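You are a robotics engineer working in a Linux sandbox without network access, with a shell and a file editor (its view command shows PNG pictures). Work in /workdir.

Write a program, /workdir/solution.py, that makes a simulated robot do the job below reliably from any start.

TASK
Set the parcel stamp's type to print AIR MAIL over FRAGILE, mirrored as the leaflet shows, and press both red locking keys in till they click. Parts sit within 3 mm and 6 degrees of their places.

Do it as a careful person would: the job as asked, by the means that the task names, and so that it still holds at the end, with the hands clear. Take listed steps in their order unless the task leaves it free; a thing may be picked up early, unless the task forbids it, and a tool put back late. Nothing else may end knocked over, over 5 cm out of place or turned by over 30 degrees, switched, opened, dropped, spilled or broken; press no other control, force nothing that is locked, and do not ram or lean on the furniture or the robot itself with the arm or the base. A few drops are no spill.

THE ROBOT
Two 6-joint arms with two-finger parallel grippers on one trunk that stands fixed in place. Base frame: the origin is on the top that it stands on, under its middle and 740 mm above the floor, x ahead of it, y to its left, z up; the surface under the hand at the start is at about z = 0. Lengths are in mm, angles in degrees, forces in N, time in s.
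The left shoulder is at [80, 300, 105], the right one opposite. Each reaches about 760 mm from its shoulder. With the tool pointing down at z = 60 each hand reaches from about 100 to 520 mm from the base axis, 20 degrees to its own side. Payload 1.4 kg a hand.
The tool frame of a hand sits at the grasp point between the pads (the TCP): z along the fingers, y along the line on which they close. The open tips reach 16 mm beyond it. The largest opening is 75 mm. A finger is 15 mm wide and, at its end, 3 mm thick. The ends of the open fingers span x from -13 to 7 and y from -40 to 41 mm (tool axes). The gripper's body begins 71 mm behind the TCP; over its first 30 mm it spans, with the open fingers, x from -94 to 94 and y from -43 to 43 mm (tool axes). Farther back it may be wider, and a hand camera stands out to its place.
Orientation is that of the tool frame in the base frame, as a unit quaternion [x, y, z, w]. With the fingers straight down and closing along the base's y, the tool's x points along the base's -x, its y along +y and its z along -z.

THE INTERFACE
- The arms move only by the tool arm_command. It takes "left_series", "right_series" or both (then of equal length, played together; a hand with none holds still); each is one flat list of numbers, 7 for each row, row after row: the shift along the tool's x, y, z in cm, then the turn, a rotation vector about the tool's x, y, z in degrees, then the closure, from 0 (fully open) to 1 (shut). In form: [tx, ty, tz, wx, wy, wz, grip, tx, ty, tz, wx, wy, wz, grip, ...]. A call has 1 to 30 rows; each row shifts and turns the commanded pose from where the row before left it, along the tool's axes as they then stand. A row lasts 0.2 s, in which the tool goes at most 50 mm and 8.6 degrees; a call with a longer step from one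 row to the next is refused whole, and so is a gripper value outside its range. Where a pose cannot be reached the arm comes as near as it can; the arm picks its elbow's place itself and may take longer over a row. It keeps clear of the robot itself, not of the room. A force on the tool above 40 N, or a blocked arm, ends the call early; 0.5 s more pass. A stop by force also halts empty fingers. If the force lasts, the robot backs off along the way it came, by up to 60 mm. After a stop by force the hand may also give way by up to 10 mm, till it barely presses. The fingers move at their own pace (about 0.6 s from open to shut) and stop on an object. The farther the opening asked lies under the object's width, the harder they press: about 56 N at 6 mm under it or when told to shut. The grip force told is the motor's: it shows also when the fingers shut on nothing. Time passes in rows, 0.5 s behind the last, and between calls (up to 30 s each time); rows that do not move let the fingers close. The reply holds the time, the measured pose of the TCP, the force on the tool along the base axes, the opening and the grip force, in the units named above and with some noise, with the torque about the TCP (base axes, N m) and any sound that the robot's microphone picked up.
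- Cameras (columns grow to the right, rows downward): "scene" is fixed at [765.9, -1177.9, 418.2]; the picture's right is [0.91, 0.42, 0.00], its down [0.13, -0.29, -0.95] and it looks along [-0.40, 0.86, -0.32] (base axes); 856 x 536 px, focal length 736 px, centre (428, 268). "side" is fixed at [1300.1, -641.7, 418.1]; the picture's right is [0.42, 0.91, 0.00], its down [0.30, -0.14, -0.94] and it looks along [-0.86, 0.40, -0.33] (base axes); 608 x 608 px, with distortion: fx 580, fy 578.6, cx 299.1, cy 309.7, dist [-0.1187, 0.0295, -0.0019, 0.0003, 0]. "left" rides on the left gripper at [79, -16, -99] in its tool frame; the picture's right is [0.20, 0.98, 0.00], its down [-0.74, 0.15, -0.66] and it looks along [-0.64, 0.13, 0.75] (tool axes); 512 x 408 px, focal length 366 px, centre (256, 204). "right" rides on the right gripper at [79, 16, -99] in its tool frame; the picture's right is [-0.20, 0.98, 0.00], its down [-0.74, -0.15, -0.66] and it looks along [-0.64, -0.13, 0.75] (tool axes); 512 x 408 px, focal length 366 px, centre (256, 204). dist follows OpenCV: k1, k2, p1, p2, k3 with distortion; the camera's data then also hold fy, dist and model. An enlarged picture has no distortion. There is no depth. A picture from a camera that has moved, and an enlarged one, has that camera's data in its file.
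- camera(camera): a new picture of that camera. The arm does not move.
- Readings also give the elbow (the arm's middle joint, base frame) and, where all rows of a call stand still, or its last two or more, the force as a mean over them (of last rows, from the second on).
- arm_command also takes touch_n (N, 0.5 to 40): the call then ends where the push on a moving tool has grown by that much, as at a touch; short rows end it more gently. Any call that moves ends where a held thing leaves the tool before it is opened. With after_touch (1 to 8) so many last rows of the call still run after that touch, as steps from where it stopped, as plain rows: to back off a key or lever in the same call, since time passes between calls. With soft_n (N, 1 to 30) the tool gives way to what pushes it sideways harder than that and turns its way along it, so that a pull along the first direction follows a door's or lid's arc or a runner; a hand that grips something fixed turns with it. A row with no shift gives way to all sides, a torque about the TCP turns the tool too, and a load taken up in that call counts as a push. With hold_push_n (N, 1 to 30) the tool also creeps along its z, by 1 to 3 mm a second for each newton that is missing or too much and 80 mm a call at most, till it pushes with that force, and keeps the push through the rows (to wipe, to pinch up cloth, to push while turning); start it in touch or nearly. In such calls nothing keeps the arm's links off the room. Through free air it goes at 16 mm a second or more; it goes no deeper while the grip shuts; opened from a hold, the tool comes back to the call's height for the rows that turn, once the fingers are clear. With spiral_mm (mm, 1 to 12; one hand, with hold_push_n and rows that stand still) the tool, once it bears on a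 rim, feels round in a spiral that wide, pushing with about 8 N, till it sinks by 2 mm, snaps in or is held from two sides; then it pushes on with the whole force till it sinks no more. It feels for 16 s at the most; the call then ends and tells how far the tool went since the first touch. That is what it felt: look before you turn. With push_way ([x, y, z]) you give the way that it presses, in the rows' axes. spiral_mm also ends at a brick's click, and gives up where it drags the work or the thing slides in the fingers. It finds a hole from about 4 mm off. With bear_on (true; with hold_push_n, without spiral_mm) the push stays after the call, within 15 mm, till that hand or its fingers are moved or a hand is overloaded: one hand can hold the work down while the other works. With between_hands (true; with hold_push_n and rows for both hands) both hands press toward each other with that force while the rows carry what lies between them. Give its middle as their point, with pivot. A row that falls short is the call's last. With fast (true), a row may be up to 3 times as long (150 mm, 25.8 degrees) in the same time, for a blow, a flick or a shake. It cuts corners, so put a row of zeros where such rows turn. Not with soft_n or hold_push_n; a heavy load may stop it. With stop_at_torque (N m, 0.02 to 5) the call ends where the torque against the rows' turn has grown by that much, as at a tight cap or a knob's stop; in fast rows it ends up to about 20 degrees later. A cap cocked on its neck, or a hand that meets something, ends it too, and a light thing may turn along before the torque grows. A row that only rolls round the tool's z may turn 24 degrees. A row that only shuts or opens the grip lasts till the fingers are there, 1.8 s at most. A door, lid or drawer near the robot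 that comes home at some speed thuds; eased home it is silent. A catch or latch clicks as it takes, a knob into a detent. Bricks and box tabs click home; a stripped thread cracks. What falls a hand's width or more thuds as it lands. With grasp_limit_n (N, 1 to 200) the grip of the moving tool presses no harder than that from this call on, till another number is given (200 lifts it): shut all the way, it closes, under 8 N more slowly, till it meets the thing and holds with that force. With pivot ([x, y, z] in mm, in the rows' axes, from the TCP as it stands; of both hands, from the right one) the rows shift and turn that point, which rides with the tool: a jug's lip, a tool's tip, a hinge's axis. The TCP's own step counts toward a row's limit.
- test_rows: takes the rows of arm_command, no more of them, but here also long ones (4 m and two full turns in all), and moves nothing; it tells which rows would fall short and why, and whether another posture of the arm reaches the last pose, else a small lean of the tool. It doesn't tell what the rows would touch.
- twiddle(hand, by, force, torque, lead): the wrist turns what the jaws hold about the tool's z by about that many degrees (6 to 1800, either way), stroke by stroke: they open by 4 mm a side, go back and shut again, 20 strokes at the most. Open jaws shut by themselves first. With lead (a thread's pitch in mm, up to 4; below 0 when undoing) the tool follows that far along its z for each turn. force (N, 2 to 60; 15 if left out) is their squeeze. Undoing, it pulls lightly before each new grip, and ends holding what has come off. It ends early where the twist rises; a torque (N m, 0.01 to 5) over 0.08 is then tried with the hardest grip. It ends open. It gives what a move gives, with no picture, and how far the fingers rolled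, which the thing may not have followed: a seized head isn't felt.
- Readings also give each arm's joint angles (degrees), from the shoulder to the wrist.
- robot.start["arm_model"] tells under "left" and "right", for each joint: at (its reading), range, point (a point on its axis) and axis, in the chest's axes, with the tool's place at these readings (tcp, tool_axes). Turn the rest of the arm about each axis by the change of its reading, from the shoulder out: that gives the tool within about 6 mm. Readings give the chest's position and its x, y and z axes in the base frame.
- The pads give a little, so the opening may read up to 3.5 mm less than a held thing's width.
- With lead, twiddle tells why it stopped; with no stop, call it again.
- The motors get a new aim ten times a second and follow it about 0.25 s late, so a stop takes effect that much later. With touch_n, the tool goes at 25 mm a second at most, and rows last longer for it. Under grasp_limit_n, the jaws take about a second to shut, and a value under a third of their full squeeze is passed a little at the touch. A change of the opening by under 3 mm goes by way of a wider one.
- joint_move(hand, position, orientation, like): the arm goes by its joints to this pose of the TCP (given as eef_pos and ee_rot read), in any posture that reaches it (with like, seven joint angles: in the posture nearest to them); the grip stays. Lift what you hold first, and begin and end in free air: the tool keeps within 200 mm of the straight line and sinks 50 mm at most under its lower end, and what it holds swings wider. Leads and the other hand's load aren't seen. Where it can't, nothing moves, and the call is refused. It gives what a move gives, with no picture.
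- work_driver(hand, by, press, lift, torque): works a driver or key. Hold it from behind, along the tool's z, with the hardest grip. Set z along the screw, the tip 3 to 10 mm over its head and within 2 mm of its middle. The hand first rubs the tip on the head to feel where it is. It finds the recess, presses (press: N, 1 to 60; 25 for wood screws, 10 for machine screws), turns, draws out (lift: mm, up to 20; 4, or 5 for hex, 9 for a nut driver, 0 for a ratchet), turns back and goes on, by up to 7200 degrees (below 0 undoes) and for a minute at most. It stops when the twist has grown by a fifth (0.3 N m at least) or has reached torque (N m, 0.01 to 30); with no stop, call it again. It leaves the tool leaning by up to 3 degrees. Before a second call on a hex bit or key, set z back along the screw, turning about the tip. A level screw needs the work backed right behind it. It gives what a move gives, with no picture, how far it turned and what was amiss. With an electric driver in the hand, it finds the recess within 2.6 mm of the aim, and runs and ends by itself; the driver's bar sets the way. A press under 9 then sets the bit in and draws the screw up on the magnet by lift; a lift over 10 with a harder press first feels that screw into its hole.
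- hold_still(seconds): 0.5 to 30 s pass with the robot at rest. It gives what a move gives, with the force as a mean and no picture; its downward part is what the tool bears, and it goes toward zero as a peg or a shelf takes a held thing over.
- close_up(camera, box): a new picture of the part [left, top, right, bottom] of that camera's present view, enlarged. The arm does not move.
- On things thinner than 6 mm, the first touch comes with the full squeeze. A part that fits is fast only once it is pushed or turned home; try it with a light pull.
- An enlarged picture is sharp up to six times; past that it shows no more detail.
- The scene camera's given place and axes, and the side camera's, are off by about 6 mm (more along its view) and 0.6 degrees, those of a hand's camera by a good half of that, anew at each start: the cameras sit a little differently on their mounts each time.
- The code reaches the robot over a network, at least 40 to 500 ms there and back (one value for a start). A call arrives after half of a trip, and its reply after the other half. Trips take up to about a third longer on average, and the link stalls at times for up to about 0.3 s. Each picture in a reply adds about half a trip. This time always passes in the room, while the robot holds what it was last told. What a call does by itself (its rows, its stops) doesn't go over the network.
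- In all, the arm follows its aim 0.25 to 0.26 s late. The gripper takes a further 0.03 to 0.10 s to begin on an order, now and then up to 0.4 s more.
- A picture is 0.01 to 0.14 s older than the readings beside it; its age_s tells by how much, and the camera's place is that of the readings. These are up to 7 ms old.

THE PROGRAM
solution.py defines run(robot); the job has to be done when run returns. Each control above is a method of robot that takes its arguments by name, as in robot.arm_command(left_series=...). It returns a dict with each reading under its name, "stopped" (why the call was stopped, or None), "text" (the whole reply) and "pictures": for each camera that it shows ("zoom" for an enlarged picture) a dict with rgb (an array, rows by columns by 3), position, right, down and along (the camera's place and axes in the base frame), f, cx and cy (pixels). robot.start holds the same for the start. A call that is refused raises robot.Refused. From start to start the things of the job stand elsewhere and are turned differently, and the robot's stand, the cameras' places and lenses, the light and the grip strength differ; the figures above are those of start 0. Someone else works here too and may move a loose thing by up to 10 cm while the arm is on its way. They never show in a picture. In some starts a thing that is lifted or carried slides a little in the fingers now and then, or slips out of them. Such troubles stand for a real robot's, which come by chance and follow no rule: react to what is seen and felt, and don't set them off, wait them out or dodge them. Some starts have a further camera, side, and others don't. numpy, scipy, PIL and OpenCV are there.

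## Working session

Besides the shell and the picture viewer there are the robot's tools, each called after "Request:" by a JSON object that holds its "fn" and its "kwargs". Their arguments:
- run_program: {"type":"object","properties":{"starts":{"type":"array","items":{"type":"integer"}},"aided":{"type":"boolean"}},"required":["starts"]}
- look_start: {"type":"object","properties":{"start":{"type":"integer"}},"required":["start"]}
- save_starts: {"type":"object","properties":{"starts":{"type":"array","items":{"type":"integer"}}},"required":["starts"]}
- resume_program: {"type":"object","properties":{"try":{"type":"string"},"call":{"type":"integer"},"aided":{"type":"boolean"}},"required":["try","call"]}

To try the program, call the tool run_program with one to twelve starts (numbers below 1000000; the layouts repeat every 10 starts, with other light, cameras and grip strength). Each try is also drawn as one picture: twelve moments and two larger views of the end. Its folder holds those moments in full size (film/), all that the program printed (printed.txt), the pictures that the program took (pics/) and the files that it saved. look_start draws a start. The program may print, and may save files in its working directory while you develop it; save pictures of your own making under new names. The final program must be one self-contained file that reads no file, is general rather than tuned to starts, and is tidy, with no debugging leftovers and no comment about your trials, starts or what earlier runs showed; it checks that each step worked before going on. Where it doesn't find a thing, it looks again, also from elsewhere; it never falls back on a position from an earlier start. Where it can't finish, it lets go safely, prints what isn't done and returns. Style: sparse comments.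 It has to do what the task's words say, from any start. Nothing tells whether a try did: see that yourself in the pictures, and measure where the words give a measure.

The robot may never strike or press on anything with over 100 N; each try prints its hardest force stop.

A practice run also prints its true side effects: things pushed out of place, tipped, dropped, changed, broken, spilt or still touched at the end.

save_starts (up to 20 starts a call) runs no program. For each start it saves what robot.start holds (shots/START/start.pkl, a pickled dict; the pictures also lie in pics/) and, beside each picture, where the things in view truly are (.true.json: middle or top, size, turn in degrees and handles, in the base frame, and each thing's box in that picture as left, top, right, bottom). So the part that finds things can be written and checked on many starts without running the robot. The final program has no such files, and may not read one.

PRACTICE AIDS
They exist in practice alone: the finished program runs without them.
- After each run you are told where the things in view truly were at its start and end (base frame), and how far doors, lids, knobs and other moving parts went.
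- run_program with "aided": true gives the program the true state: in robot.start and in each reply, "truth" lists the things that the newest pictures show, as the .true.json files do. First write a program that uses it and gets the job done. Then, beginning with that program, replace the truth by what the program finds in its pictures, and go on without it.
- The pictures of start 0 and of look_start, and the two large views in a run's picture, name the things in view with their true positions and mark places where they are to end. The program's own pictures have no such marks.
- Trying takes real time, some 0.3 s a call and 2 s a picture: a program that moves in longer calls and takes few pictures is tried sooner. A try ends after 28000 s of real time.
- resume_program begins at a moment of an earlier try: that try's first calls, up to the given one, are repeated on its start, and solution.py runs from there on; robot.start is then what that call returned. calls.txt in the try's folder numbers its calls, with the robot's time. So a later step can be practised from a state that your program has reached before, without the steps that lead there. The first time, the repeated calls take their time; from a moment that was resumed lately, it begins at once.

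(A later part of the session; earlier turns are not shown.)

```bash
cd /workdir; cat src/p6*.py src/p7*.py; cat dev/dbg.py dev/watch.py dev/e22.py dev/build.py
```

```text
# ---------------------------------------------------------------- keeping clear of things

def hand_balls(opening):
    """Balls (x, y, z, radius) in the tool's frame that stand for the hand."""
    balls = []
    for z in (16, 12, 8, 4, 0, -5, -10, -16, -23, -30, -37, -44, -51):
        back = np.interp(z, (-51, -46, -35, 16), (-94, -70, -52, -4))
        thick = np.interp(z, (-45, -15, 0, 16), (25, 10, 6, 3))
        for x in np.linspace(back, 7, 4 if z > -10 else 6):
            balls += [(x, side * (opening / 2 + out), z, 0) for side in (-1, 1) for out in (0, thick)]
    wide = max(43, opening / 2 + 28)
    balls += [(x, y, -72, 12) for x in np.linspace(-85, -2, 6) for y in np.linspace(9 - wide, wide - 9, 6)]
    balls += [(-44, 0, z, 31) for z in (-100, -125)] + [(86, 17, -109, 19)]
    balls += [(x, x / 5, -112, 9) for x in (0, 15, 30, 45, 60)]
    return np.array(balls, float)


def arm_balls(points, axes):
    elbow, knuckle, wrist = points[2:5]
    balls = [(*(elbow + t * (knuckle - elbow)), 48) for t in np.linspace(0, 1, 7)]
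    return np.array(balls + [(*(wrist - d * axes[4]), 38) for d in (-10, 20, 50)])


class Boxes:
    """Things in the way, each as (pose, low corner, high corner)."""

    def __init__(self, boxes, floor=0.):
        self.boxes, self.floor = boxes, floor
        frames = np.array([inv(T @ pose(p=np.add(lo, hi) / 2)) for T, lo, hi in boxes])
        self.turns, self.shifts = frames[:, :3, :3].transpose(0, 2, 1), frames[:, None, :3, 3]
        self.halves = np.array([np.subtract(hi, lo) / 2 for _, lo, hi in boxes])[:, None]

    def distance(self, points):
        beyond = abs(points @ self.turns + self.shifts) - self.halves
        return (norm(np.maximum(beyond, 0), axis=2) + np.minimum(beyond.max(2), 0)).min(0)

    def screens(self, eye, points):
        """Which of the points are hidden from the eye."""
        start = eye[None] @ self.turns + self.shifts
        way = points @ self.turns + self.shifts - start + 1e-9
        a, b = (-self.halves - start) / way, (self.halves - start) / way
        enter, leave = np.minimum(a, b).max(2), np.maximum(a, b).min(2)
        return ((enter < leave) & (enter < 1) & (leave > 0)).any(0)

    def clearance(self, q, balls):
        """The room left at these joint angles, in mm; the bulky parts must keep 4 mm more than the fingertips."""
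        T, points, axes = chain(q)
        hand = np.c_[apply(T, balls[:, :3]), balls[:, 3] + np.interp(balls[:, 2], (-50, -10), (4, 0))]
        every = np.vstack([hand, arm_balls(points, axes)])
        upper_arm = points[1] + np.outer(np.linspace(0, 1, 9), points[2] - points[1])
        own = (norm(hand[:, None, :3] - upper_arm, axis=2).min(1) - hand[:, 3]).min() - 35
        return min(own, (np.minimum(self.distance(every[:, :3]), every[:, 2] - self.floor) - every[:, 3]).min())


def robot_boxes():
    boxes = [(shift(), (-51, -51, 0), (51, 51, 55)), (pose(ry(-13)), (-32, -32, 0), (32, 32, 480)),
             (shift(60, 300), (-70, -110, 60), (70, 280, 450))]
    for side in (-300, 300):
        boxes += [(shift(60, side), (-36, -100, 0), (36, 100, 20)), (shift(60, side), (-38, -38, 0), (38, 38, 75))]
    return boxes


def leaflet_boxes(T, half=LEAFLET_HALF):
    return [(T @ pose(rx(LEAFLET_LEAN)), (-half - 3, -2, -8), (half + 3, LEAFLET_HEIGHT + 5, 3)),
            (T, (-.75 * half, 65, 0), (.75 * half, 200, 110))]


def joint_steps(a, b, mm=40, degrees=7.5):
    """Joint angles from a to b, so close together that the tool can go from each to the next in one row."""
    count = max(1, math.ceil(abs(b - a).max() / degrees))
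    while True:
        steps = np.linspace(a, b, count + 1)
        poses = [fk(q) for q in steps]
        worst = (np.array([gap(A, B) for A, B in zip(poses, poses[1:])]) / (mm, degrees)).max()
        if worst <= 1:
            return list(steps[1:])
        count = math.ceil(count * worst)


def line_steps(A, B, mm=40, degrees=7.5):
    distance, angle = gap(A, B)
    move, count = twist(A, B), max(1, math.ceil(max(distance / mm, angle / degrees) - 1e-6))
    return [pose(rot(move[3:] * t) @ A[:3, :3], A[:3, 3] + move[:3] * t) for t in np.arange(1, count + 1) / count]


# ---------------------------------------------------------------- moving and looking

class Setback(Exception):
    """A step went wrong; the job may go on after a new look."""


def closure_for(opening):
    return min(1, max(0, 1 - opening / FULL_OPENING))


def series(path, closure):
    steps = [inv(A) @ B for A, B in zip(path, path[1:])]
    return [float(x) for step in steps for x in (*(step[:3, 3] / 10), *rotvec(step), closure)]


class Arm:
    """The right arm. All poses are true ones, as far as the calibration knows."""

    def __init__(self, robot):
        self.robot, self.clicks = robot, 0
        self.note(robot.start)
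        self.calibration = Calibration(inv(self.told) @ camera_pose(robot.start["pictures"]["right"]))
        self.aim, self.closure, self.open_view = self.told, 0., None

    def note(self, reply):
        self.told = pose(Rotation.from_quat(reply["right_ee_rot"]).as_matrix(), reply["right_eef_pos"])
        self.opening, self.force = reply["right_opening"], np.array(reply["right_wrist_force"])
        self.clicks += any(sound in reply.get("text", "").lower() for sound in ("click", "snap"))

    @property
    def T(self):
        return self.calibration.true(self.told)

    @property
    def goal(self):
        return self.calibration.true(self.aim)

    def slack(self, T):
        """Degrees left to the nearest joint limit at a pose."""
        q = ik(T)
        told = q - self.calibration.offsets
        return min((told - LOW).min(), (HIGH - told).min(), q[2] - LOW[2])

    def aims(self, poses):
        return [fk(ik(T) - self.calibration.offsets) for T in poses]

    def allows(self, poses, opening):
        """Whether the robot would go through these poses; it keeps a wide berth from its own body."""
        path = [self.aim] + self.aims(poses[::-math.ceil(len(poses) / 30)][::-1])
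        return "fall short" not in self.robot.test_rows(right_series=series(path, closure_for(opening)))["text"]

    def play(self, poses, **options):
        """Runs through the poses, one to a row; gives the reason if the robot stopped early."""
        aims = self.aims(poses)
        aims = [step for A, B in zip([self.aim] + aims, aims) for step in line_steps(A, B, 49, 8.5)]
        for first in range(0, len(aims), 30):
            path = [self.aim] + aims[first:first + 30]
            reply = self.robot.arm_command(right_series=series(path, self.closure), **options)
            self.note(reply)
            stopped = reply["stopped"] or ("out of reach" if "out of reach" in reply["text"] else None)
            self.aim = self.told if stopped else path[-1]
            if stopped:
                return stopped
        return None

    def line(self, T, mm=40, **options):
        return self.play(line_steps(self.goal, T, mm) + [T], **options)

    def nudge(self, T, **options):
        """Moves by what is missing to a pose, which makes up for the joints' friction and sag."""
        return self.line(T @ inv(self.T) @ self.goal, **options)

    def settle(self, T, within=.5, tries=3, mm=40):
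        """Nudges till the pose is reached, or till something holds the hand back."""
        before = math.inf
        for _ in range(tries):
            miss = max(gap(self.T, T))
            if miss < within or miss > max(2.5, .8 * before) or self.nudge(T, mm=mm):
                break
            before = miss

    def wait(self, seconds):
        self.note(self.robot.hold_still(seconds=seconds))

    def steady(self):
        """Waits while the arm may still swing; a stretched one does so for long."""
        if ik(self.T)[2] < 55:
            self.wait(2)

    def set_jaws(self, opening):
        """The opening for the rows to come."""
        self.closure = closure_for(opening)

    def jaws(self, opening):
        self.set_jaws(opening)
        self.play([self.goal] * 2)

    def park_left(self):
        start = self.robot.start
        T = pose(Rotation.from_quat(start["left_ee_rot"]).as_matrix(), np.add(start["left_eef_pos"], (0, -600, 0)))
        path = [T] + line_steps(T, polar(0, 170, 150, -5)) + [polar(a, 170, 150, -5) for a in range(8, 89, 8)]
        self.robot.arm_command(left_series=series(path, 0))

    def look(self, box=None):
        reply = self.robot.camera(camera="right") if box is None else self.robot.close_up(camera="right", box=box)
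        view = self.locate(View(reply["pictures"]["right" if box is None else "zoom"], self.opening))
        if box is None and self.opening > 70:
            self.open_view = view
        return view

    def locate(self, view):
        view.T = self.calibration.camera(view)
        view.hand = view.T @ inv(self.calibration.mount)
        view.free = np.ones_like(view.free)
        margin = view.f / 366 * (3 if self.calibration.x.any() else 14)
        for hull in finger_hulls(view.opening) + [corners((-94, -43, -84), (7, 43, -64))]:
            view.hide(apply(view.hand, hull), margin)
        return view

    def imagine(self, T):
        """The frame of the wide picture that the open hand would take at a pose."""
        view = copy.copy(self.open_view)
        view.T = T @ self.calibration.mount
        return view

    def zoom(self, point, span):
        """An enlarged picture, `span` mm high, around a point."""
        view = self.imagine(self.T)
        size = np.array(view.free.shape[::-1])
        half = size * min(.5, max(1 / 12, span * view.scale(point) / size[1] / 2))
        middle = np.clip(view.project(point) + .5, half, size - half)
        return self.look([float(x) for x in np.clip(np.r_[middle - half, middle + half], 0, np.tile(size, 2))])


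import pickle,time
class Dbg:
    LOG=[]; tag=None; t0=0; truth={}
def note(*a):
    print(f'[{len(Dbg.LOG)} c{Dbg.calls} {time.process_time()-Dbg.t0:.0f}s]',*[np.round(x,2) if isinstance(x,(np.ndarray,float,np.floating)) else x for x in a])
class Spy:
    def __init__(s,robot): s.r=robot; s.start=robot.start; s.Refused=robot.Refused; Dbg.calls=0; Dbg.t0=time.process_time()
    def __getattr__(s,k):
        f=getattr(s.r,k)
        def g(**kw):
            Dbg.calls+=1; r=f(**kw)
            Dbg.text=r.get('text','')
            if r.get('truth'): Dbg.truth=r['truth']
            return r
        return g
_look=Arm.look
def _lk(s,box=None):
    v=_look(s,box); Dbg.LOG.append(dict(T=v.T,told=v.told,open=v.opening,tag=Dbg.tag,hand=v.hand,call=Dbg.calls)); return v
Arm.look=_lk
def pdesc(p):
    up=abs(p.T[2,:3]).argmax()
    return f"{p.kind}@{p.place.round().astype(int).tolist()} {'xyz'[up]}{'+' if p.T[2,up]>0 else '-'} yaw{heading(p.T[:,0 if up else 1]):.0f}"
def dump(sc,name='log.pkl'):
    arm=sc.arm
    pickle.dump(dict(log=Dbg.LOG,white=sc.white,stamp=sc.stamp,leaflet=sc.leaflet,x=arm.calibration.x,mount=arm.calibration.mount,trays=sc.trays,green=sc.green,unseen=sc.unseen,parts=[(p.kind,p.T,p.bare) for p in sc.parts]),open(name,'wb'))
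import io,base64,zlib
class _P(pickle.Pickler):
    def persistent_id(s,o):
        if isinstance(o,Spy): return 'robot'
        if isinstance(o,type) and o.__name__=='Refused': return 'Refused'
        if isinstance(o,type) and globals().get(o.__name__) is o and o.__module__==Spy.__module__: return o.__name__
        if isinstance(o,np.ndarray) and o.ndim==3 and o.shape[:2]==(408,512): return 'none'
def checkpoint(obj):
    f=io.BytesIO(); _P(f,4).dump((obj,Dbg.calls)); open(f'ck_{Dbg.calls:04d}.z','wb').write(zlib.compress(f.getvalue()))
def restore(robot):
    class U(pickle.Unpickler):
        def persistent_load(s,n): return robot if n=='robot' else robot.Refused if n=='Refused' else None if n=='none' else globals()[n]
    obj,Dbg.calls=U(io.BytesIO(zlib.decompress(base64.b64decode(STATE)))).load(); return obj
STATE=None
def watch(cls,name,fmt=None):
    f=getattr(cls,name)
    def g(s,*a,**k):
        try: r=f(s,*a,**k)
        except Setback as e: note('!',name,e); raise
        x=fmt(s,r,*a,**k) if fmt else [r]
        if x: note(name,*x)
        return r
    setattr(cls,name,g)
watch(Scene,'reread',lambda s,r,p:(r,pdesc(p),round(p.bottom,1)))
watch(Scene,'lose',lambda s,r,p,*a:(pdesc(p),))
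watch(Scene,'inspect',lambda s,r,p:r and (pdesc(p),sorted(p.bare)))
watch(Scene,'review_stamp',lambda s,r:(s.stamp[:3,3].round(1),[pdesc(p) for p in s.parts if s.on_stamp(p.place)]))
watch(Hand,'plan',lambda s,g,p,*a:(p.kind,g and f'final={g.final} b{g.bonus:.2f} p{g.pitch}>{g.release} o{g.opening:.0f} e{g.ease:.1f}'+(f' LOOSE skew{g.skew:.0f} {ik(g.T).round()} {(g.rest-g.T)[:2,3].round()}' if g.loose else '')))
Dbg.q=[]
def _wrap(name,pick):
    f=globals()[name]
    def g(*a,**k):
        r=f(*a,**k); Dbg.q.append(pick(r)); return r
    globals()[name]=g
_wrap('fit_held',lambda r:r[1]); _wrap('fit_rails',lambda r:r.quality())
_fc=fit_cuboid
def fit_cuboid(*a,**k):
    r=_fc(*a,**k); Dbg.fits=getattr(Dbg,'fits',[])[-3:]+[r]; return r
watch(Hand,'check_hold',lambda s,q,*a:(Dbg.q[-1],s.arm.opening,s.scene.held.place.round(1),np.degrees(np.arcsin((s.arm.T@s.scene.held.T)[2,:3].clip(-1,1))).round()))
watch(Setter,'press',lambda s,h,T:(T[:2,3].round(1),'h',h,s.held_at()[:2,3].round(1),'F',s.arm.force[2]))
watch(Setter,'measure',lambda s,v,*a:(bool(v),Dbg.q[-1],apply(inv(Dbg.S0),s.stamp[:3,3]).round(1),heading(s.stamp[:,0]),'side%+.0f'%-(level(s.arm.T[:3,0])@s.stamp[:3,0])))
watch(Setter,'slide',lambda s,r,x:(x,s.held_at()[:3,3].round(1),'F',(s.arm.force@s.stamp[:3,:3]).round()))
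def _sf(s,r,v,p):
    f=max(Dbg.fits,key=Fit.quality); return (p.kind,str(r),(apply(inv(s.stamp),f.T[:3,3])-p.place).round(1),'q',f.quality())
watch(Setter,'stands',_sf)
watch(Setter,'justify',lambda s,r,*a:(str(r),))
watch(Setter,'sink',lambda s,r,d:None)
watch(Scene,'travel',lambda s,r,*a,**k:None)
watch(Hand,'put_down',lambda s,r,T:(pdesc(s.scene.parts[-1]),))
watch(Setter,'lock',lambda s,r,*a:(str(r),a))
watch(Job,'find',lambda s,r,k:(k,pdesc(r)))
watch(Job,'recover')
def _sv(s,r):
    Dbg.S0=s.scene.stamp; checkpoint(s); return [pdesc(p) for p in s.scene.parts]
watch(Job,'survey',_sv)
_step=Job.step
def _st(s,row):
    try: return _step(s,row)
    except s.troubles as e: note('!! SETBACK',e); raise
Job.step=_st
_note=Arm.note
def _nt(s,r):
    _note(s,r)
    if r.get('stopped'): note('STOP',r['stopped'][:110])
    for l in r.get('text','').splitlines():
        if not l.startswith(('left','right_','right joints','stop','chest','clock')) and l.strip() and 'pic' not in l: note('TEXT',l[:150])
Arm.note=_nt
_allows=Arm.allows
def _al(s,*a):
    r=_allows(s,*a)
    if not r: note('refused',Dbg.text[:260].replace('\n',' '))
    return r
Arm.allows=_al
_run=run
def run(robot):
    _init=Job.__init__
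    def init(s,r): _init(s,r); Dbg.job=s
    Job.__init__=init
    try: _run(Spy(robot))
    finally: dump(Dbg.job.scene); note('END',[len(r) for r in Dbg.job.scene.rows],Dbg.job.locked)


def tru(p):
    t=[x for x in Dbg.truth if 'block' in x['name'] or 'key' in x['name']]
    x=min(t,key=lambda x:norm(np.array(x['centre'])-p.place)) if t else None
    return x and (x['name'][:9],x['centre'],x['yaw'],x['tilt'])
def run(robot):
    if STATE: job=restore(Spy(robot))
    else:
        job=Job(Spy(robot)); job.arm.park_left(); job.arm.line(polar(0,300,170,5)); job.persist(job.survey,3)
    sc,arm,hand=job.scene,job.arm,job.hand; Dbg.S0=sc.stamp; slot=sc.stamp@slot_of(0,4)
    try:
      for p in list(sc.parts):
          while p.kind is None and p in sc.parts and sc.inspect(p): pass
      todo=[p for p in sc.parts if p.kind not in ('T','Y','P') and (norm((p.place-BASE)[:2])>620 or norm((p.place-BASE)[:2])<130 or p.T[2,2]<.9)]
      note('TODO',[pdesc(p) for p in todo])
      for part in todo:
        note('=====',pdesc(part))
        for k in range(6):
            try:
                if part not in sc.parts: part=min(sc.parts,key=lambda p:norm(p.place-part.place)); note('now',pdesc(part))
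                if part.kind is None:
                    part.looks=0
                    if sc.inspect(part): continue
                    if len(part.unseen_faces()): part.face_toward(part.unseen_faces()[0])
                if hand.fetch(part,slot): note('FINAL'); hand.lay_aside(slot); break
                note('truth',tru(part))
            except job.troubles as e:
                note('!! SETBACK',e); job.recover()
    finally: dump(sc)
import sys,glob,base64
args=sys.argv[1:]; ck=[a for a in args if a.endswith('.z')]
parts=sorted(glob.glob('/workdir/src/p[0-9]*.py'))+['/workdir/dev/'+a for a in args if a not in ck]
s=''.join(open(p).read() for p in parts)
if ck: s+='\nSTATE="%s"\n'%base64.b64encode(open(ck[0],'rb').read()).decode()
compile(s,'solution.py','exec'); open('/workdir/solution.py','w').write(s)
```

```bash
cd /workdir; cat src/p8*.py
```

```text
# ---------------------------------------------------------------- what stands where

GAZE = np.array([-.39, -.08, .917])  # a line of sight, in the tool's axes, that passes well clear of the fingers
TRAY_TOP, CELL = 9, 12


class Scene:
    """Finds the stamp, the leaflet and the loose parts, and takes the arm safely among them."""

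    def __init__(self, arm):
        self.arm = arm
        self.stamp = self.white = self.held = self.focus = None
        self.leaflet, self.parts, self.trays = [], [], []
        self.stamp_in_doubt = False
        self.rows = [[] for _ in CHANNELS]  # the parts that are set, in the stamp's frame
        self.rng = np.random.default_rng(0)
        self.cells = np.moveaxis(np.mgrid[0:860:CELL, -1090:490:CELL, 0:1], 0, -1)[:, :, 0].astype(float)
        self.green = np.zeros(self.cells.shape[:2])
        self.spots = self.cells[::2, ::2].reshape(-1, 3) + (0, 0, 12)
        self.spots = self.spots[norm(self.spots - BASE, axis=1) < 790]
        self.unseen = np.ones(len(self.spots), bool)

    def fixtures(self):
        stamp = [] if self.stamp is None else [(self.stamp, *box) for box in STAMP_BOXES]
        return robot_boxes() + stamp + self.leaflet + [part.box() for part in self.set_parts()]

    def set_parts(self):
        return [part.at(self.stamp @ part.T) for row in self.rows for part in row]

    def obstacles(self, but=None):
        """All but one part; the table is taken to be as high as it seems under that one."""
        floor = 0 if but is None else np.clip(but.bottom - self.level_at(but.place), -6, 6)
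        trays = [(shift(z=floor) @ T, lo, hi) for T, lo, hi in self.trays]
        return Boxes(self.fixtures() + trays + [part.box() for part in self.parts if part is not but], floor)

    def route(self, goal, opening, beyond=()):
        """Poses that lead to a pose through free air, or None. The robot must also allow those beyond it."""
        boxes, balls = self.obstacles(), hand_balls(max(self.arm.opening, opening))
        if self.held is not None:
            balls = np.vstack([balls, (*self.held.T[:3, 3], 17)])
        ends = ik(self.arm.goal), ik(goal)

        def room(q):
            return np.array([boxes.clearance(q, balls), (apply(fk(q), balls[:, :3])[:, 2] - balls[:, 3]).min() - 20])

        tight = [(room(q) - 1.5, fk(q)[:3, 3]) for q in ends]

        def free(a, b):
            for q in joint_steps(a, b, 15, 5):
                if (room(q) < np.min([least + norm(fk(q)[:3, 3] - end) / 5 for least, end in tight], 0).clip(max=22)).any():
                    return False
            return True

        def exits(q):
            T = fk(q)
            azimuth, radius = q[0], norm(T[:2, 3] - BASE[:2])
            raised = [shift(z=max(30, height - T[2, 3])) @ T for height in (90, 150)] + [T @ shift(z=-80)]
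            drawn_in = [polar(azimuth, min(radius, r), z, tilt, q[5]) for r, z, tilt in ((420, 200, 25), (280, 170, 5))]
            first = [ik(U) for U in raised if self.arm.slack(U) > 1]
            second = [ik(U) for U in drawn_in if self.arm.slack(U) > 1]
            return [[q]] + [[q, a] for a in first + second] + [[q, a, b] for a in first for b in second]

        ways = [a + b[::-1] for a in exits(ends[0]) for b in exits(ends[1])]
        ways.sort(key=lambda way: abs(np.diff(way, axis=0)).max(1).sum() + 10 * len(way))
        known, refusals = {}, 0
        for way in ways:
            legs = {(a.tobytes(), b.tobytes()): (a, b) for a, b in zip(way, way[1:])}
            if all(known.get(name, True) for name in legs) and all(
                    known[name] if name in known else known.setdefault(name, free(*leg)) for name, leg in legs.items()):
                poses = [fk(q) for leg in legs.values() for q in joint_steps(*leg)]
                if self.arm.allows(poses + list(beyond), opening):
                    return poses
                refusals += 1
                if refusals == (2 if beyond else 6):
                    break
        return None

    def travel(self, goal, opening=None, way=None):
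        way = way or self.route(goal, self.arm.opening if opening is None else opening)
        if way is None:
            raise Setback("no free way")
        if opening is not None:
            self.arm.set_jaws(opening)
        stopped = self.arm.play(way + [goal])
        if not stopped and (np.array(gap(self.arm.T, goal)) > (6, 2.5)).any():
            self.arm.aim = self.arm.told  # from here on, the aim makes up for the sag
            stopped = self.arm.line(goal)
        if stopped:
            raise Setback(stopped)

    def reaches(self, goal):
        """Goes to a pose if a way leads there."""
        way = self.route(goal, FULL_OPENING)
        if way:
            self.travel(goal, FULL_OPENING, way)
        return bool(way)

    def facing(self, target, R, distance):
        """The tool's pose, turned as R, in which the camera has a point in good sight."""
        return pose(R, target - R @ (self.arm.calibration.mount[:3, 3] + distance * GAZE))

    def roomy(self, T, boxes, room=25):
        return self.arm.slack(T) > 2.5 and boxes.clearance(ik(T), hand_balls(FULL_OPENING)) > room

    def find_stamp(self):
        """A first fit of the stamp, as the uncalibrated arm sees it."""
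        views = []
        for azimuth, radius in ((10, 270), (10, 170), (40, 230), (-25, 230), (70, 230), (-55, 230)):
            if not self.reaches(polar(azimuth, radius, *((190, 12) if radius > 200 else (150, 0)))):
                continue
            views.append(self.arm.look())
            self.white = table_colour(views)
            patch = wood_patch(views[-1], self.white)
            if len(patch) < 1500:
                continue
            target = np.median(views[-1].on_level(patch, STAMP_TOP), 0)
            for tilt, roll in ((8, 0), (16, -35), (16, 35), (24, 0)):
                T = self.facing(target, polar(heading(target - BASE), 0, 0, tilt, roll)[:3, :3], 215 + 2 * tilt)
                if norm(T[:2, 3] - BASE[:2]) > 370 or not self.roomy(T, self.obstacles()) or not self.reaches(T):
                    continue
                view = self.arm.look()
                patch = wood_patch(view, self.white)
                if len(patch) < 1500:
                    break
                target, turn = np.median(view.on_level(patch, STAMP_TOP), 0), grain_heading(view, patch)
                fit = search_stamp(view, [pose(rz(turn + 90 * k), target) for k in range(4)], 42)
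                if fully_seen(fit) and stamp_merit(fit) > 1.1 * stamp_merit(search_stamp(view, [fit.T @ pose(rz(180))], 0)):
                    return fit
        raise Setback("the stamp is not in sight")

    def calibrate(self):
        arm, fits, views = self.arm, [self.find_stamp()], []
        self.stamp, _ = arm.calibration.solve(fits)
        behind = pose(rz(heading(self.stamp[:3, 3] - BASE) - 90), (*self.stamp[:2, 3], 0))
        self.leaflet = leaflet_boxes(behind @ shift(y=110), 500)
        boxes, postures = self.obstacles(), []
        for _ in range(4000):
            R = rz(heading(self.stamp[:3, 3] - BASE)) @ rot(self.rng.uniform(-1, 1, 3) * (35, 35, 0)) @ DOWN
            R = R @ rz(self.rng.uniform(-100, 100))
            T = self.facing(self.stamp[:3, 3], R, self.rng.uniform(215, 330))
            if (R @ GAZE)[2] < -.7 and T[2, 3] > 125 and self.roomy(T, boxes, 35):
                postures.append(ik(T))
            if len(postures) == 300:
                break
        used = [ik(arm.T)]
        while len(fits) < 14 and len(used) < min(24, len(postures)):
            spread = norm((np.array(postures)[:, None] - used) * (1, 1, 1, 1, 1, .35), axis=2).min(1)
            used.append(postures[spread.argmax()])
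            if not self.reaches(fk(used[-1])):
                continue
            views.append(arm.look())
            fit = search_stamp(views[-1], [self.stamp], 30 if len(fits) < 5 else 12)
            if fully_seen(fit):
                fits.append(fit)
                self.stamp, _ = arm.calibration.solve(fits)
        if len(fits) < 6:
            raise Setback("the stamp cannot be measured")
        self.stamp, misfits = arm.calibration.solve(fits)
        fits = [fit for fit, misfit in zip(fits, misfits) if misfit < 2.5 * np.median(misfits)]
        self.stamp, _ = arm.calibration.solve(fits, finger_tips(views))
        return views

    def find_leaflet(self, views):
        for azimuth in (20, 50, -10, 80):
            if self.reaches(polar(azimuth, min(300, norm(self.stamp[:2, 3] - BASE[:2]) + 30), 260, 30)):
                views = views + [self.arm.look()]
        views = [self.arm.locate(view) for view in views]
        for view in views:
            for box in STAMP_BOXES:
                view.hide(apply(self.stamp, corners(*box)), 4)
        self.white = table_colour(views)
        T, share = search_leaflet(views[-4:], self.stamp)
        if share > .45:
            self.leaflet = leaflet_boxes(T)

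    def in_sight(self, view, points, boxes):
        """Which points a view shows near enough, from a fair angle, and unhidden."""
        ray = points - view.eye
        slope = -ray[:, 2] / norm(ray, axis=1)
        good = (norm(ray, axis=1) < 560) & (slope > .45) & (slope < .94) & (ray @ view.T[:3, 2] > 50)
        for offset in ((14, 0, 0), (-14, 0, 0), (0, 14, 0), (0, -14, 0)):
            if good.any():
                good[good] = view.sees(points[good] + view.T[:3, :3] @ offset)
        good[good] = ~boxes.screens(view.eye, points[good])
        return good

    def note_trays(self, view, boxes):
        red, _, bright = view.tint(self.white)
        points = self.cells.reshape(-1, 3) + (0, 0, TRAY_TOP - 2)
        seen = self.in_sight(view, points, boxes)
        green = sample(((red < -.06) & (bright < -.25)).astype(np.float32), view.project(points[seen]))
        self.green.reshape(-1)[seen] += 2 * green - .7
        mask = cv2.morphologyEx((self.green > 0).astype(np.uint8), cv2.MORPH_CLOSE, np.ones((3, 3)))
        count, labels = cv2.connectedComponents(mask)
        self.trays = []
        for cells in (self.cells[labels == i] for i in range(1, count)):
            (x, y), size, turn = cv2.minAreaRect(cells[:, :2].astype(np.float32))
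            if len(cells) > 12 and max(size) < 420:
                half = np.array(size) / 2 + CELL / 3
                self.trays.append((pose(rz(turn), (x, y, 0)), (*-half, 0), (*half, TRAY_TOP - 1)))

    def on_stamp(self, point):
        return point[2] > STAMP_TOP / 2 and (abs(apply(inv(self.stamp), point)[:2]) < np.add(STAMP_HALF, 14)).all()

    def level_at(self, point):
        if self.on_stamp(point):
            return STAMP_TOP - CHANNEL_DEPTH / 2
        return TRAY_TOP if self.trays and Boxes(self.trays).distance(np.array([(*point[:2], 4)]))[0] < -3.9 else 0

    def close_up(self, point, but=None):
        """An enlarged picture of a point, with what is known to stand before it masked."""
        near = self.arm.zoom(point, 75)
        around = point + corners((-8, -8, -5), (8, 8, 8))
        red, yellow, _ = near.tint(self.white)
        wood = ((red > .17) & (red > .6 * yellow) & (red < abs(yellow) + .3)).astype(np.uint8)
        for T, lo, hi in self.obstacles(but).boxes:
            if not self.on_stamp(point) if T is self.stamp else norm(T[:3, 3] - point) > 15 and hi[2] > TRAY_TOP - 1:
                if Boxes([(T, lo, hi)]).screens(near.eye, around).any():
                    mask = near.outline(apply(T, corners(lo, hi)))
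                    if T is self.stamp:
                        mask &= cv2.dilate(cv2.morphologyEx(wood, cv2.MORPH_OPEN, np.ones((3, 3))), np.ones((7, 7)))
                    near.free &= 1 - mask
        return near

    def read(self, view, point, level, is_key, reach=12):
        """The part near a point, or None. From afar its distance is told best by what it rests on."""
        part = read_part(view, self.white, point, level, is_key, reach)
        if part and norm(part.place - view.eye) > 230 and not self.on_stamp(part.place):
            ray = part.place - view.eye
            part.T[:3, 3] += ray / ray[2] * (self.level_at(part.place) - part.bottom)
        return part

    def record(self, reading):
        """Enters a reading as the part known at that place, or as a new one."""
        alike = [part for part in self.parts if (part.kind == KEY) == (reading.kind == KEY)
                 and norm(part.place - reading.place) < (15 if part.kind != reading.kind or not part.kind else 18)]
        if not alike:
            self.parts.append(reading)
            return reading
        part = min(alike, key=lambda part: norm(part.place - reading.place))
        part.adopt(reading)
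        return part

    def observe(self, view, on_stamp=False):
        """Brings the trays and the loose parts up to date with a wide picture: those on the table, or on the stamp."""
        boxes = Boxes(self.fixtures())
        self.note_trays(view, boxes)
        self.unseen &= ~self.in_sight(view, self.spots, boxes)
        for is_key, colour in enumerate(part_colours(view, self.white)):
            fresh = (colour > .5).astype(np.uint8) & view.free
            for part in [part for part in self.parts if (part.kind == KEY) == is_key]:
                scale = view.scale(part.place)
                if (fresh & view.outline(part.corners(), 7 * scale)).sum() < 8 * scale ** 2:
                    if self.in_sight(view, part.place[None], self.obstacles(part))[0]:
                        self.lose(part)
            if on_stamp:
                fresh &= view.outline(apply(self.stamp, corners(np.r_[STAMP_HALF, 0], -np.r_[STAMP_HALF, 0])))
            tried = []
            for _ in range(14):
                for part in self.parts + self.set_parts():
                    fresh &= 1 - view.outline(part.corners(), 6 * view.scale(part.place))
                seeds = [seed for seed in self.seeds(view, fresh, boxes, on_stamp) if all(norm(seed - t) > 8 for t in tried)]
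                if not seeds:
                    break
                tried.append(seeds[0])
                reading = self.read(self.close_up(seeds[0]), seeds[0], self.level_at(seeds[0]), is_key, 16)
                if reading:
                    self.record(reading)

    def seeds(self, view, mask, boxes, on_stamp):
        """Where patches of a part's colour and size lie, nearest first."""
        _, _, stats, middles = cv2.connectedComponentsWithStats(cv2.morphologyEx(mask, cv2.MORPH_OPEN, np.ones((2, 2))))
        found = []
        for (_, _, width, height, area), middle in zip(stats[1:], middles[1:]):
            seed = view.on_level(middle, self.level_at(view.on_level(middle, STAMP_TOP if on_stamp else 16)) + 10)
            scale, inside = view.scale(seed), (middle > 8).all() and (middle < np.array(mask.shape[::-1]) - 8).all()
            if (inside and area > 35 * scale ** 2 and max(width, height) < 85 * scale and norm(seed - view.eye) < 600
                    and norm(seed - BASE) < 830 and seed[0] > -10 and not boxes.screens(view.eye, seed[None])[0]):
                found.append(seed)
        return sorted(found, key=lambda seed: norm(seed - view.eye))

    def lose(self, part, reach=135):
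        """Forgets a part, and that the table around it has been searched."""
        if part in self.parts:
            self.parts.remove(part)
        self.unseen |= norm((self.spots - part.place)[:, :2], axis=1) < reach
        self.focus = part.place

    def viewpoints(self, targets, nearest, farthest, count=160):
        """Safe poses, drawn at random, that have one of the targets in the picture."""
        boxes, found = self.obstacles(), []
        for _ in range(8 * count):
            target = targets[self.rng.integers(len(targets))]
            R = polar(heading(target - BASE), 0, 0, *self.rng.uniform((-25, -110), (55, 110)))[:3, :3]
            R = rot(np.r_[target[:2] - BASE[:2], 0] / norm(target[:2] - BASE[:2]) * self.rng.uniform(-35, 35)) @ R
            T = self.facing(target, R, self.rng.uniform(nearest, farthest))
            if T[2, 3] > 70 and norm(T[:2, 3] - BASE[:2]) < 560 and ik(T)[2] > 45 and self.roomy(T, boxes):
                found.append(T)
                if len(found) == count:
                    break
        return found

    def visit(self, poses, worth):
        """Goes to the pose whose picture would be worth most; False if none is worth anything."""
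        here = ik(self.arm.goal)
        rated = [(worth(self.arm.imagine(T)) / (1 + abs(ik(T) - here).max() / 300), T) for T in poses]
        return any(value > 0 and self.reaches(T) for value, T in sorted(rated, key=lambda r: -r[0])[:5])

    def search(self, least=0.):
        """Looks at more of the table, first near the stamp or the last loss; False if no view would add so many spots."""
        boxes = Boxes(self.fixtures())
        spots = self.spots[self.unseen & (boxes.distance(self.spots) > 6)]
        weights = np.exp(-(norm(spots - (self.stamp[:3, 3] if self.focus is None else self.focus), axis=1) / 400) ** 2)
        if not len(spots):
            return False
        poses = self.viewpoints(self.rng.choice(spots, 200, p=weights / weights.sum()), 220, 480)
        if not self.visit(poses, lambda view: weights @ self.in_sight(view, spots, boxes) - least):
            return False
        self.observe(self.arm.look())
        return True

    def reread(self, part):
        """Measures a part anew; False if it is not there."""
        view = self.close_up(part.place, part)
        reading = self.read(view, part.place, max(0, part.bottom), part.kind == KEY)
        if reading is None or norm(reading.place - part.place) > 25:
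            return False
        if any(other is not part and norm(other.place - reading.place) < 10 for other in self.parts):
            return False
        part.adopt(reading)
        if part.kind in (KEY, BLANK) and norm(part.place - view.eye) < 230:
            part.T = find_foot(view, self.white, part)
        return True

    def inspect(self, part):
        """Looks for a block's letter on the faces not seen yet; False if no view shows more."""
        boxes, normals = self.obstacles(part), part.unseen_faces()
        part.looks += 1

        def worth(view):
            way = (view.eye - part.place) / norm(view.eye - part.place)
            clear = way[2] > .35 and not boxes.screens(view.eye, part.place + corners((-7, -7, -4), (7, 7, 8))).any()
            return clear * (normals @ way - .42).clip(0, .25).sum()

        if part.looks > 4 or not (normals[:, 2] > -.5).any():
            return False
        if not self.visit(self.viewpoints([part.place], 190, 400, 300), worth):
            return False
        if not self.reread(part):
            self.lose(part)
        return True

    def review_stamp(self):
        """Looks at the whole stamp: where it stands, and what lies loose on it."""
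        top = apply(self.stamp, list(itertools.product((-90, -30, 30, 90), (-45, 45), [16])))
        boxes = Boxes(robot_boxes() + self.leaflet)

        def worth(view):
            return self.in_sight(view, top, boxes).mean() ** 4 * (view.eye - top.mean(0))[2] / norm(view.eye - top.mean(0)) ** 1.5

        for nearest in (230, 300, 370):
            if not self.visit(self.viewpoints([self.stamp[:3, 3]], nearest, nearest + 70, 300), worth):
                continue
            view = self.arm.look()
            bare = self.without_parts(view)
            fit, patch = search_stamp(bare, [self.stamp], 6), wood_patch(view, self.white)
            if fit.quality() < .6 and len(patch) > 1000:
                turn = wrap(grain_heading(view, patch) - heading(self.stamp[:, 0]), 90)
                guess = pose(rz(turn) @ self.stamp[:3, :3], np.median(view.on_level(patch, STAMP_TOP), 0))
                fit = search_stamp(view, [guess], 42)
            if fit.quality() >= .6:
                if gap(fit.T, self.stamp)[0] > 7:
                    self.stamp = pose(rz(heading(fit.T[:, 0])), (*fit.T[:2, 3], STAMP_TOP))
                self.observe(view, on_stamp=True)
                self.stamp_in_doubt = False
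                return
        raise Setback("the stamp is not in sight")

    def without_parts(self, view):
        bare = copy.copy(view)
        for part in self.set_parts() + self.parts + ([self.held.at(view.hand @ self.held.T)] if self.held else []):
            bare.hide(part.corners(), 2 * view.scale(self.stamp[:3, 3]))
        return bare
```

```bash
cd /workdir; cat src/p91*.py
```

```text
# ---------------------------------------------------------------- picking up and putting down

TIP = np.array([1.5, 0, 16])  # the middle of the fingertips' end
UP = np.array([0., 0, 1])
FINGER_BACK = 43.3  # the slant of the fingers' back
HOVER, RELEASE_OPENING = 45, 31
SETTING_PITCHES = {1: (24, 16, 32, 6, 40), -1: (0, 12, -12, 24, -24)}  # the camera over the free channel, or the row
FLIPS = ((50, -33), (42, -33), (48, -25), (36, -33))  # pitch on the camera's side, and on the other


def level(v):
    return np.r_[v[:2], 0] / norm(v[:2])


def squared(R):
    """The nearest turn that leaves one axis upright."""
    axis = abs(R[2]).argmax()
    up = R[:, axis] * np.sign(R[2, axis])
    lean = np.cross(up, UP)
    return rot(lean / max(norm(lean), 1e-9) * math.degrees(math.asin(norm(lean)))) @ R


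class Grasp:
    """The hand on a resting part. A positive pitch lowers the camera; `release` is the pitch for letting go."""

    def __init__(self, part, closing, pitch, forward=0., rise=0., release=None, final=False, bonus=0., roll=0.):
        self.part, self.pitch, self.final, self.bonus = part, pitch, final, bonus
        self.release = pitch if release is None else release
        self.closing = level(closing)
        R = np.column_stack([np.cross(self.closing, -UP), self.closing, -UP])
        tip = part.place + forward * R[:, 0] + rise * UP
        R = R @ ry(-pitch) @ rz(roll)
        self.T = pose(R, tip - R @ TIP)
        self.way = (UP - R[:, 2]) / norm(UP - R[:, 2])
        across = abs(R[:, 1] @ part.T[:3, :3])
        self.width, self.skew = across @ part.size, math.degrees(math.acos(min(1, across.max())))
        self.loose = False

    def above(self, distance=HOVER):
        return shift(*self.way * distance) @ self.T

    def hold(self):
        """The part's pose in the tool's frame."""
        return inv(self.T) @ self.part.T


def setting_grasps(part):
    """Grasps that leave the part's foot free for the channel, and its side free for its neighbour."""
    for T, (side, pitches) in itertools.product(part.frames(), SETTING_PITCHES.items()):
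        for rank, pitch in enumerate(pitches if T[2, 2] > .9 else ()):
            s, c = math.sin(math.radians(pitch)), math.cos(math.radians(pitch))
            slant = (1 - s) * math.tan(math.radians(FINGER_BACK - pitch)) if side > 0 else max(0, s / c)
            forward = side * max(0, 5.5 * c + 11 * slant + 1.2 - part.size[0] / 2)
            yield Grasp(part.at(T), side * T[:3, 1], pitch, forward, 10.5 + 5.5 * abs(s) - part.size[2] / 2,
                        final=True, bonus=.15 * side - .07 * rank)


def turning_grasps(part):
    """Grasps from which the part can be tipped so that its face comes nearer to the top."""
    R = part.T[:3, :3]
    faces = [] if R[2, 2] > .5 else [R[:, 2]] if R[2, 2] > -.5 else [R[:, 0], R[:, 1], -R[:, 0], -R[:, 1]]
    for face, (low, high) in itertools.product(faces, FLIPS):
        yield Grasp(part, np.cross(-UP, face), low, release=high, bonus=(low - high) / 80)
        yield Grasp(part, np.cross(UP, face), high, release=low, bonus=(low - high) / 80)


def carrying_grasps(part):
    for axis, side in itertools.product(range(3), (-1, 1)):
        if abs(part.T[2, axis]) < .5:
            for pitch in (10, 25, -5, -20, 38, 46, 52, 56):
                for forward, rise in ((0, 1), (4, 3), (-4, 2), (6, 6))[:4 if pitch > 30 else 3]:
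                    yield Grasp(part, side * part.T[:3, axis], pitch, forward, rise, min(pitch, max(pitch - 15, 25)))


def loose_grasps(part):
    """Grasps that need not be square to the part. With the hand rolled, the camera lets it lie flatter and reach farther."""
    outward = heading(part.place - BASE)
    ways = [(turn, pitch, 0) for turn in range(0, 360, 10) for pitch in (-20, 0, 20, 35)]
    ways += itertools.product(range(-40, 41, 10), range(44, 72, 3), range(-32, 57, 8))
    for (turn, pitch, roll), (forward, rise) in itertools.product(ways, ((-4, 1), (-4, 5), (0, 3), (0, 7), (3, 7))):
        grasp = Grasp(part, rz(outward + turn)[:, 1], pitch, forward, rise, roll=roll)
        grasp.loose, grasp.bonus = True, -grasp.skew / 25 - (forward + rise + abs(roll) / 3) / 20
        yield grasp


class Hand:
    """Gets a part into the grip that suits its place, turning it on the table as often as that takes."""

    def __init__(self, scene):
        self.scene, self.arm = scene, scene.arm
        self.table = [(0, 0), BASE[:2], scene.stamp[:2, 3]]
        self.grasp = None
        self.mishaps = []  # poses of the tool at which something went wrong

    @contextlib.contextmanager
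    def attempt(self, T):
        self.mishaps.append(T)
        yield
        self.mishaps.pop()

    def ease(self, poses, boxes, opening):
        """From 0 to 2, by the room and the joints' play left in these poses; 0 if one of them cannot be taken."""
        slack = min(self.arm.slack(T) for T in poses)
        if slack < 1:
            return 0
        balls = hand_balls(opening)
        room = 5
        for T in poses:
            room = min(room, boxes.clearance(ik(T), balls))
            if room < 1:
                return 0
        return min(slack, 15) / 15 + room / 5

    def rate(self, grasp, boxes, slot):
        grasp.ease = 0
        for play in (16, 10, 5) if self.arm.slack(grasp.T) >= 1 else ():
            ease = self.ease([grasp.T, grasp.above(15), grasp.above()], boxes, grasp.width + play) * (.7 + .3 * play / 16)
            if ease > grasp.ease:
                grasp.ease, grasp.opening = ease, grasp.width + play
            if ease > 1.6:
                break
        if grasp.ease and grasp.final:
            T = slot @ inv(grasp.hold())
            grasp.ease = min(grasp.ease, .6 + (self.ease([T, shift(z=35) @ T], boxes, RELEASE_OPENING) or -.6))
        return grasp.ease

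    def useful_grasps(self, part):
        return list(turning_grasps(part)) or (list(setting_grasps(part)) if part.kind else [])

    def plan(self, part, slot):
        """The best grasp, and where to let go unless it is the final one."""
        boxes, here = self.scene.obstacles(part), ik(self.arm.goal)
        around = part.place + corners((-6, -6, -4), (6, 6, 8))

        def merit(grasp):
            eyes = [apply(grasp.above(height), self.arm.calibration.mount[:3, 3]) for height in (9, HOVER)]
            hidden = np.mean([boxes.screens(eye, around) for eye in eyes])
            poses = [grasp.T] + [slot @ inv(grasp.hold())] * grasp.final
            tried = sum(math.exp(-norm(gap(T, mishap)) ** 2 / 600) for T in poses for mishap in self.mishaps)
            return grasp.ease + grasp.bonus - abs(ik(grasp.T) - here).max() / 400 - hidden - .6 * tried

        useful = [] if self.scene.on_stamp(part.place) else self.useful_grasps(part)
        for grasps in (useful, carrying_grasps(part), loose_grasps(part)):
            ranked = sorted((g for g in grasps if self.rate(g, boxes, slot)), key=merit, reverse=True)[:40]
            allowed = (g for g in ranked if self.scene.route(g.above(), g.opening, [shift(z=-1.5) @ g.T]))
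            for grasp in itertools.islice(allowed, 6):
                if grasp.final:
                    return grasp
                grasp.rest = self.towing_place(grasp, boxes) if grasp.loose else self.resting_place(grasp, boxes, slot)
                if grasp.rest is not None:
                    return grasp
        raise Setback("the part is out of reach")

    @staticmethod
    def awkwardness(spots, boxes):
        room, radius = boxes.distance(spots * (1, 1, 0) + (0, 0, 5)), norm(spots[:, :2] - BASE[:2], axis=1)
        return (70 - room).clip(0) / 25 + ((radius - 320) / 120) ** 2

    def free_spots(self, boxes, near):
        """Places of bare table, the handiest first."""
        scene = self.scene
        self.table += [part.place[:2] for part in scene.parts if part.kind]
        hull = cv2.convexHull(np.array(self.table, np.float32))
        self.table = list(hull[:, 0])
        spots = scene.spots[~scene.unseen & (norm(scene.spots - BASE, axis=1) < 540)]
        spots = np.array([spot for spot in spots if cv2.pointPolygonTest(hull, tuple(spot[:2]), True) > 10] + [near])
        spots = spots[boxes.distance(spots * (1, 1, 0) + (0, 0, 5)) > 32]
        chosen = []
        for spot in spots[np.argsort(norm(spots - near, axis=1) / 250 + self.awkwardness(spots, boxes))]:
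            if all(norm(spot - other) > 55 for other in chosen):
                chosen.append(spot)
        return chosen[:14]

    def resting_place(self, grasp, boxes, slot, least=0):
        """The tool's pose for putting a part down so that the next grasp is an easy one."""
        hold, best = grasp.hold(), (least, None)
        tipped = grasp.T[:3, :3] @ ry(grasp.pitch - grasp.release)
        for count, spot in enumerate(self.free_spots(boxes, grasp.part.place)):
            for turn in range(0, 360, 15):
                T = self.over_table(pose(rz(turn) @ tipped, spot - rz(turn) @ tipped @ hold[:3, 3]), grasp.part.at(hold))
                ease = self.ease([T, shift(z=HOVER) @ T], boxes, grasp.width + 12)
                if ease <= max(0, best[0]):
                    continue
                after = grasp.part.at(pose(squared((T @ hold)[:3, :3]), (T @ hold)[:3, 3]))
                after.T[2, 3] -= after.bottom
                if after.kind is None and after.T[2, 2] > -.5:
                    after.kind = BLANK
                ease = self.next_ease(after, boxes, slot, ease)
                best = max(best, (ease - abs(wrap(turn)) / 2000, T), key=lambda b: b[0])
            if best[0] > max(.3, 1.6 - .15 * count):
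                break
        return best[1]

    def towing_place(self, grasp, boxes):
        """The tool's pose, turned as it is, for putting a loosely held part down in a handier place."""
        place = grasp.part.place
        spots = np.array([place + rz(turn)[:, 0] * length for turn in range(0, 360, 15) for length in (50, 80, 110, 140)])
        gains = self.awkwardness(place[None], boxes) - self.awkwardness(spots, boxes)
        for spot in spots[np.argsort(-gains)][:(gains > 0).sum()]:
            T = shift(*spot - place) @ grasp.T
            if boxes.distance(np.array([(*spot[:2], 5)]))[0] > 25 and self.ease([T, shift(z=25) @ T], boxes, grasp.opening):
                return T
        return None

    def next_ease(self, part, boxes, slot, enough):
        grasps, best = self.useful_grasps(part), 0
        for grasp in grasps:
            best = max(best, self.rate(grasp, boxes, slot) + min(0, grasp.bonus))
            if best >= enough:
                break
        return min(best, enough) if grasps else enough

    @staticmethod
    def over_table(T, held):
        """The pose at which a held part just touches the table."""
        return shift(z=-apply(T @ held.T, corners(-held.size / 2, held.size / 2))[:, 2].min()) @ T

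    def follow(self, grasp, part):
        """The same grasp on a part that has been measured anew."""
        frame = min(part.frames(), key=lambda T: gap(T, grasp.part.T)[1])
        if gap(frame, grasp.part.T)[1] > 15 or part.kind != grasp.part.kind:
            raise Setback("the part does not lie as it seemed")
        turn = wrap(heading(frame[:3, :3] @ grasp.part.T[:3, :3].T @ grasp.closing) - heading(grasp.closing))
        move = pose(rz(turn), frame[:3, 3]) @ shift(*-grasp.part.place)
        grasp.T, grasp.part, grasp.closing = move @ grasp.T, part.at(frame), rz(turn) @ grasp.closing

    def find_again(self, part):
        """A close look at a part and at what lies around it."""
        scene, kind = self.scene, part.kind
        self.arm.steady()
        found = scene.reread(part)
        if not found:
            scene.lose(part)
        for other in scene.parts:
            if found and other is not part and norm(other.place - part.place) < 50:
                scene.reread(other)
        scene.observe(self.arm.look(), scene.on_stamp(part.place))
        if part not in scene.parts or part.kind != kind:
            raise Setback("the part is not where it was")

    def approach(self, part, slot):
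        """Hovers over a part till the plan for it holds in a close look."""
        scene, looked = self.scene, False
        for _ in range(5):
            grasp = self.plan(part, slot)
            grasp.part = grasp.part.at(grasp.part.T)
            distance, angle = gap(self.arm.goal, grasp.above())
            if looked and distance < 14 and angle < 12:
                return grasp
            with self.attempt(grasp.T):
                scene.travel(grasp.above(), grasp.opening)
                self.find_again(part)
            looked = True
        raise Setback("no grasp holds")

    def take(self, grasp, part):
        arm, scene = self.arm, self.scene
        arm.set_jaws(grasp.opening)
        stopped = arm.line(grasp.above(30), 20) or arm.line(grasp.above(9), 12)
        arm.steady()
        try:
            if stopped or not scene.reread(part):
                raise Setback(stopped or "the part is not between the fingers")
            self.follow(grasp, part)
        except Setback:
            arm.line(grasp.above())
            raise
        arm.settle(grasp.T, .8)
        hold = inv(arm.T) @ grasp.part.T
        arm.jaws(0)
        across = abs(hold[1, :3]).argmax()
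        narrowest, widest = (part.size.min(), grasp.width) if grasp.loose else (part.size[across],) * 2
        if not narrowest - 3.5 < arm.opening < widest + 2.5:
            arm.jaws(grasp.opening)
            arm.line(grasp.above())
            raise Setback("the fingers missed the part")
        lean = np.cross(hold[:3, across] * np.sign(hold[1, across]), (0, 1, 0)) * (not grasp.loose)
        part.T = pose(rot(np.degrees(lean)) @ hold[:3, :3], hold[:3, 3] * (1, 0, 1))
        scene.parts.remove(part)
        scene.held, self.grasp = part, grasp
        arm.line(grasp.above(30 if grasp.loose else HOVER), 20)
        self.check_hold()

    def feel_hold(self):
        if self.arm.opening < 8:
            self.scene.lose(self.scene.held.at(self.arm.T), 200)
            self.scene.held, self.scene.stamp_in_doubt = None, True
            raise Setback("the part slipped out")

    def check_hold(self):
        """Measures how the held part sits; False if the picture does not show that."""
        arm, part = self.arm, self.scene.held
        self.feel_hold()
        if self.grasp.loose:
            return False
        T, quality = fit_held(arm.zoom(apply(arm.T, part.place), 52), self.scene.white, part)
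        if quality > 1:
            part.T = T
        return quality > 1

    def put_down(self, T):
        arm, scene = self.arm, self.scene
        scene.travel(shift(z=25) @ T)
        self.check_hold()
        part = scene.held
        T = self.over_table(T, part)
        arm.line(shift(z=-1) @ T, 10)
        self.let_go(max(arm.opening, self.grasp.width) + 12)
        part.T = pose(squared(part.T[:3, :3]), part.place)
        part.T[2, 3] -= part.bottom
        scene.parts.append(part)

    def let_go(self, opening):
        arm, part = self.arm, self.scene.held
        part.T, self.scene.held = arm.T @ part.T, None
        arm.jaws(opening)
        way = UP - arm.goal[:3, 2]
        arm.line(shift(*way / norm(way) * HOVER) @ arm.goal, 20)

    def lay_aside(self, slot):
        """Puts the held part back on the table."""
        scene, grasp = self.scene, self.grasp
        rest = self.resting_place(grasp, scene.obstacles(), slot, least=-1)
        if rest is None:
            raise Setback("no room to put the part down")
        self.put_down(rest)

    def fetch(self, part, slot):
        """One pick: True if the part is now held as it is to be set. One that lies on the stamp goes to the table."""
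        grasp = self.approach(part, slot)
        with self.attempt(grasp.T):
            self.take(grasp, part)
        if not grasp.final:
            self.put_down(grasp.rest)
        return grasp.final
```

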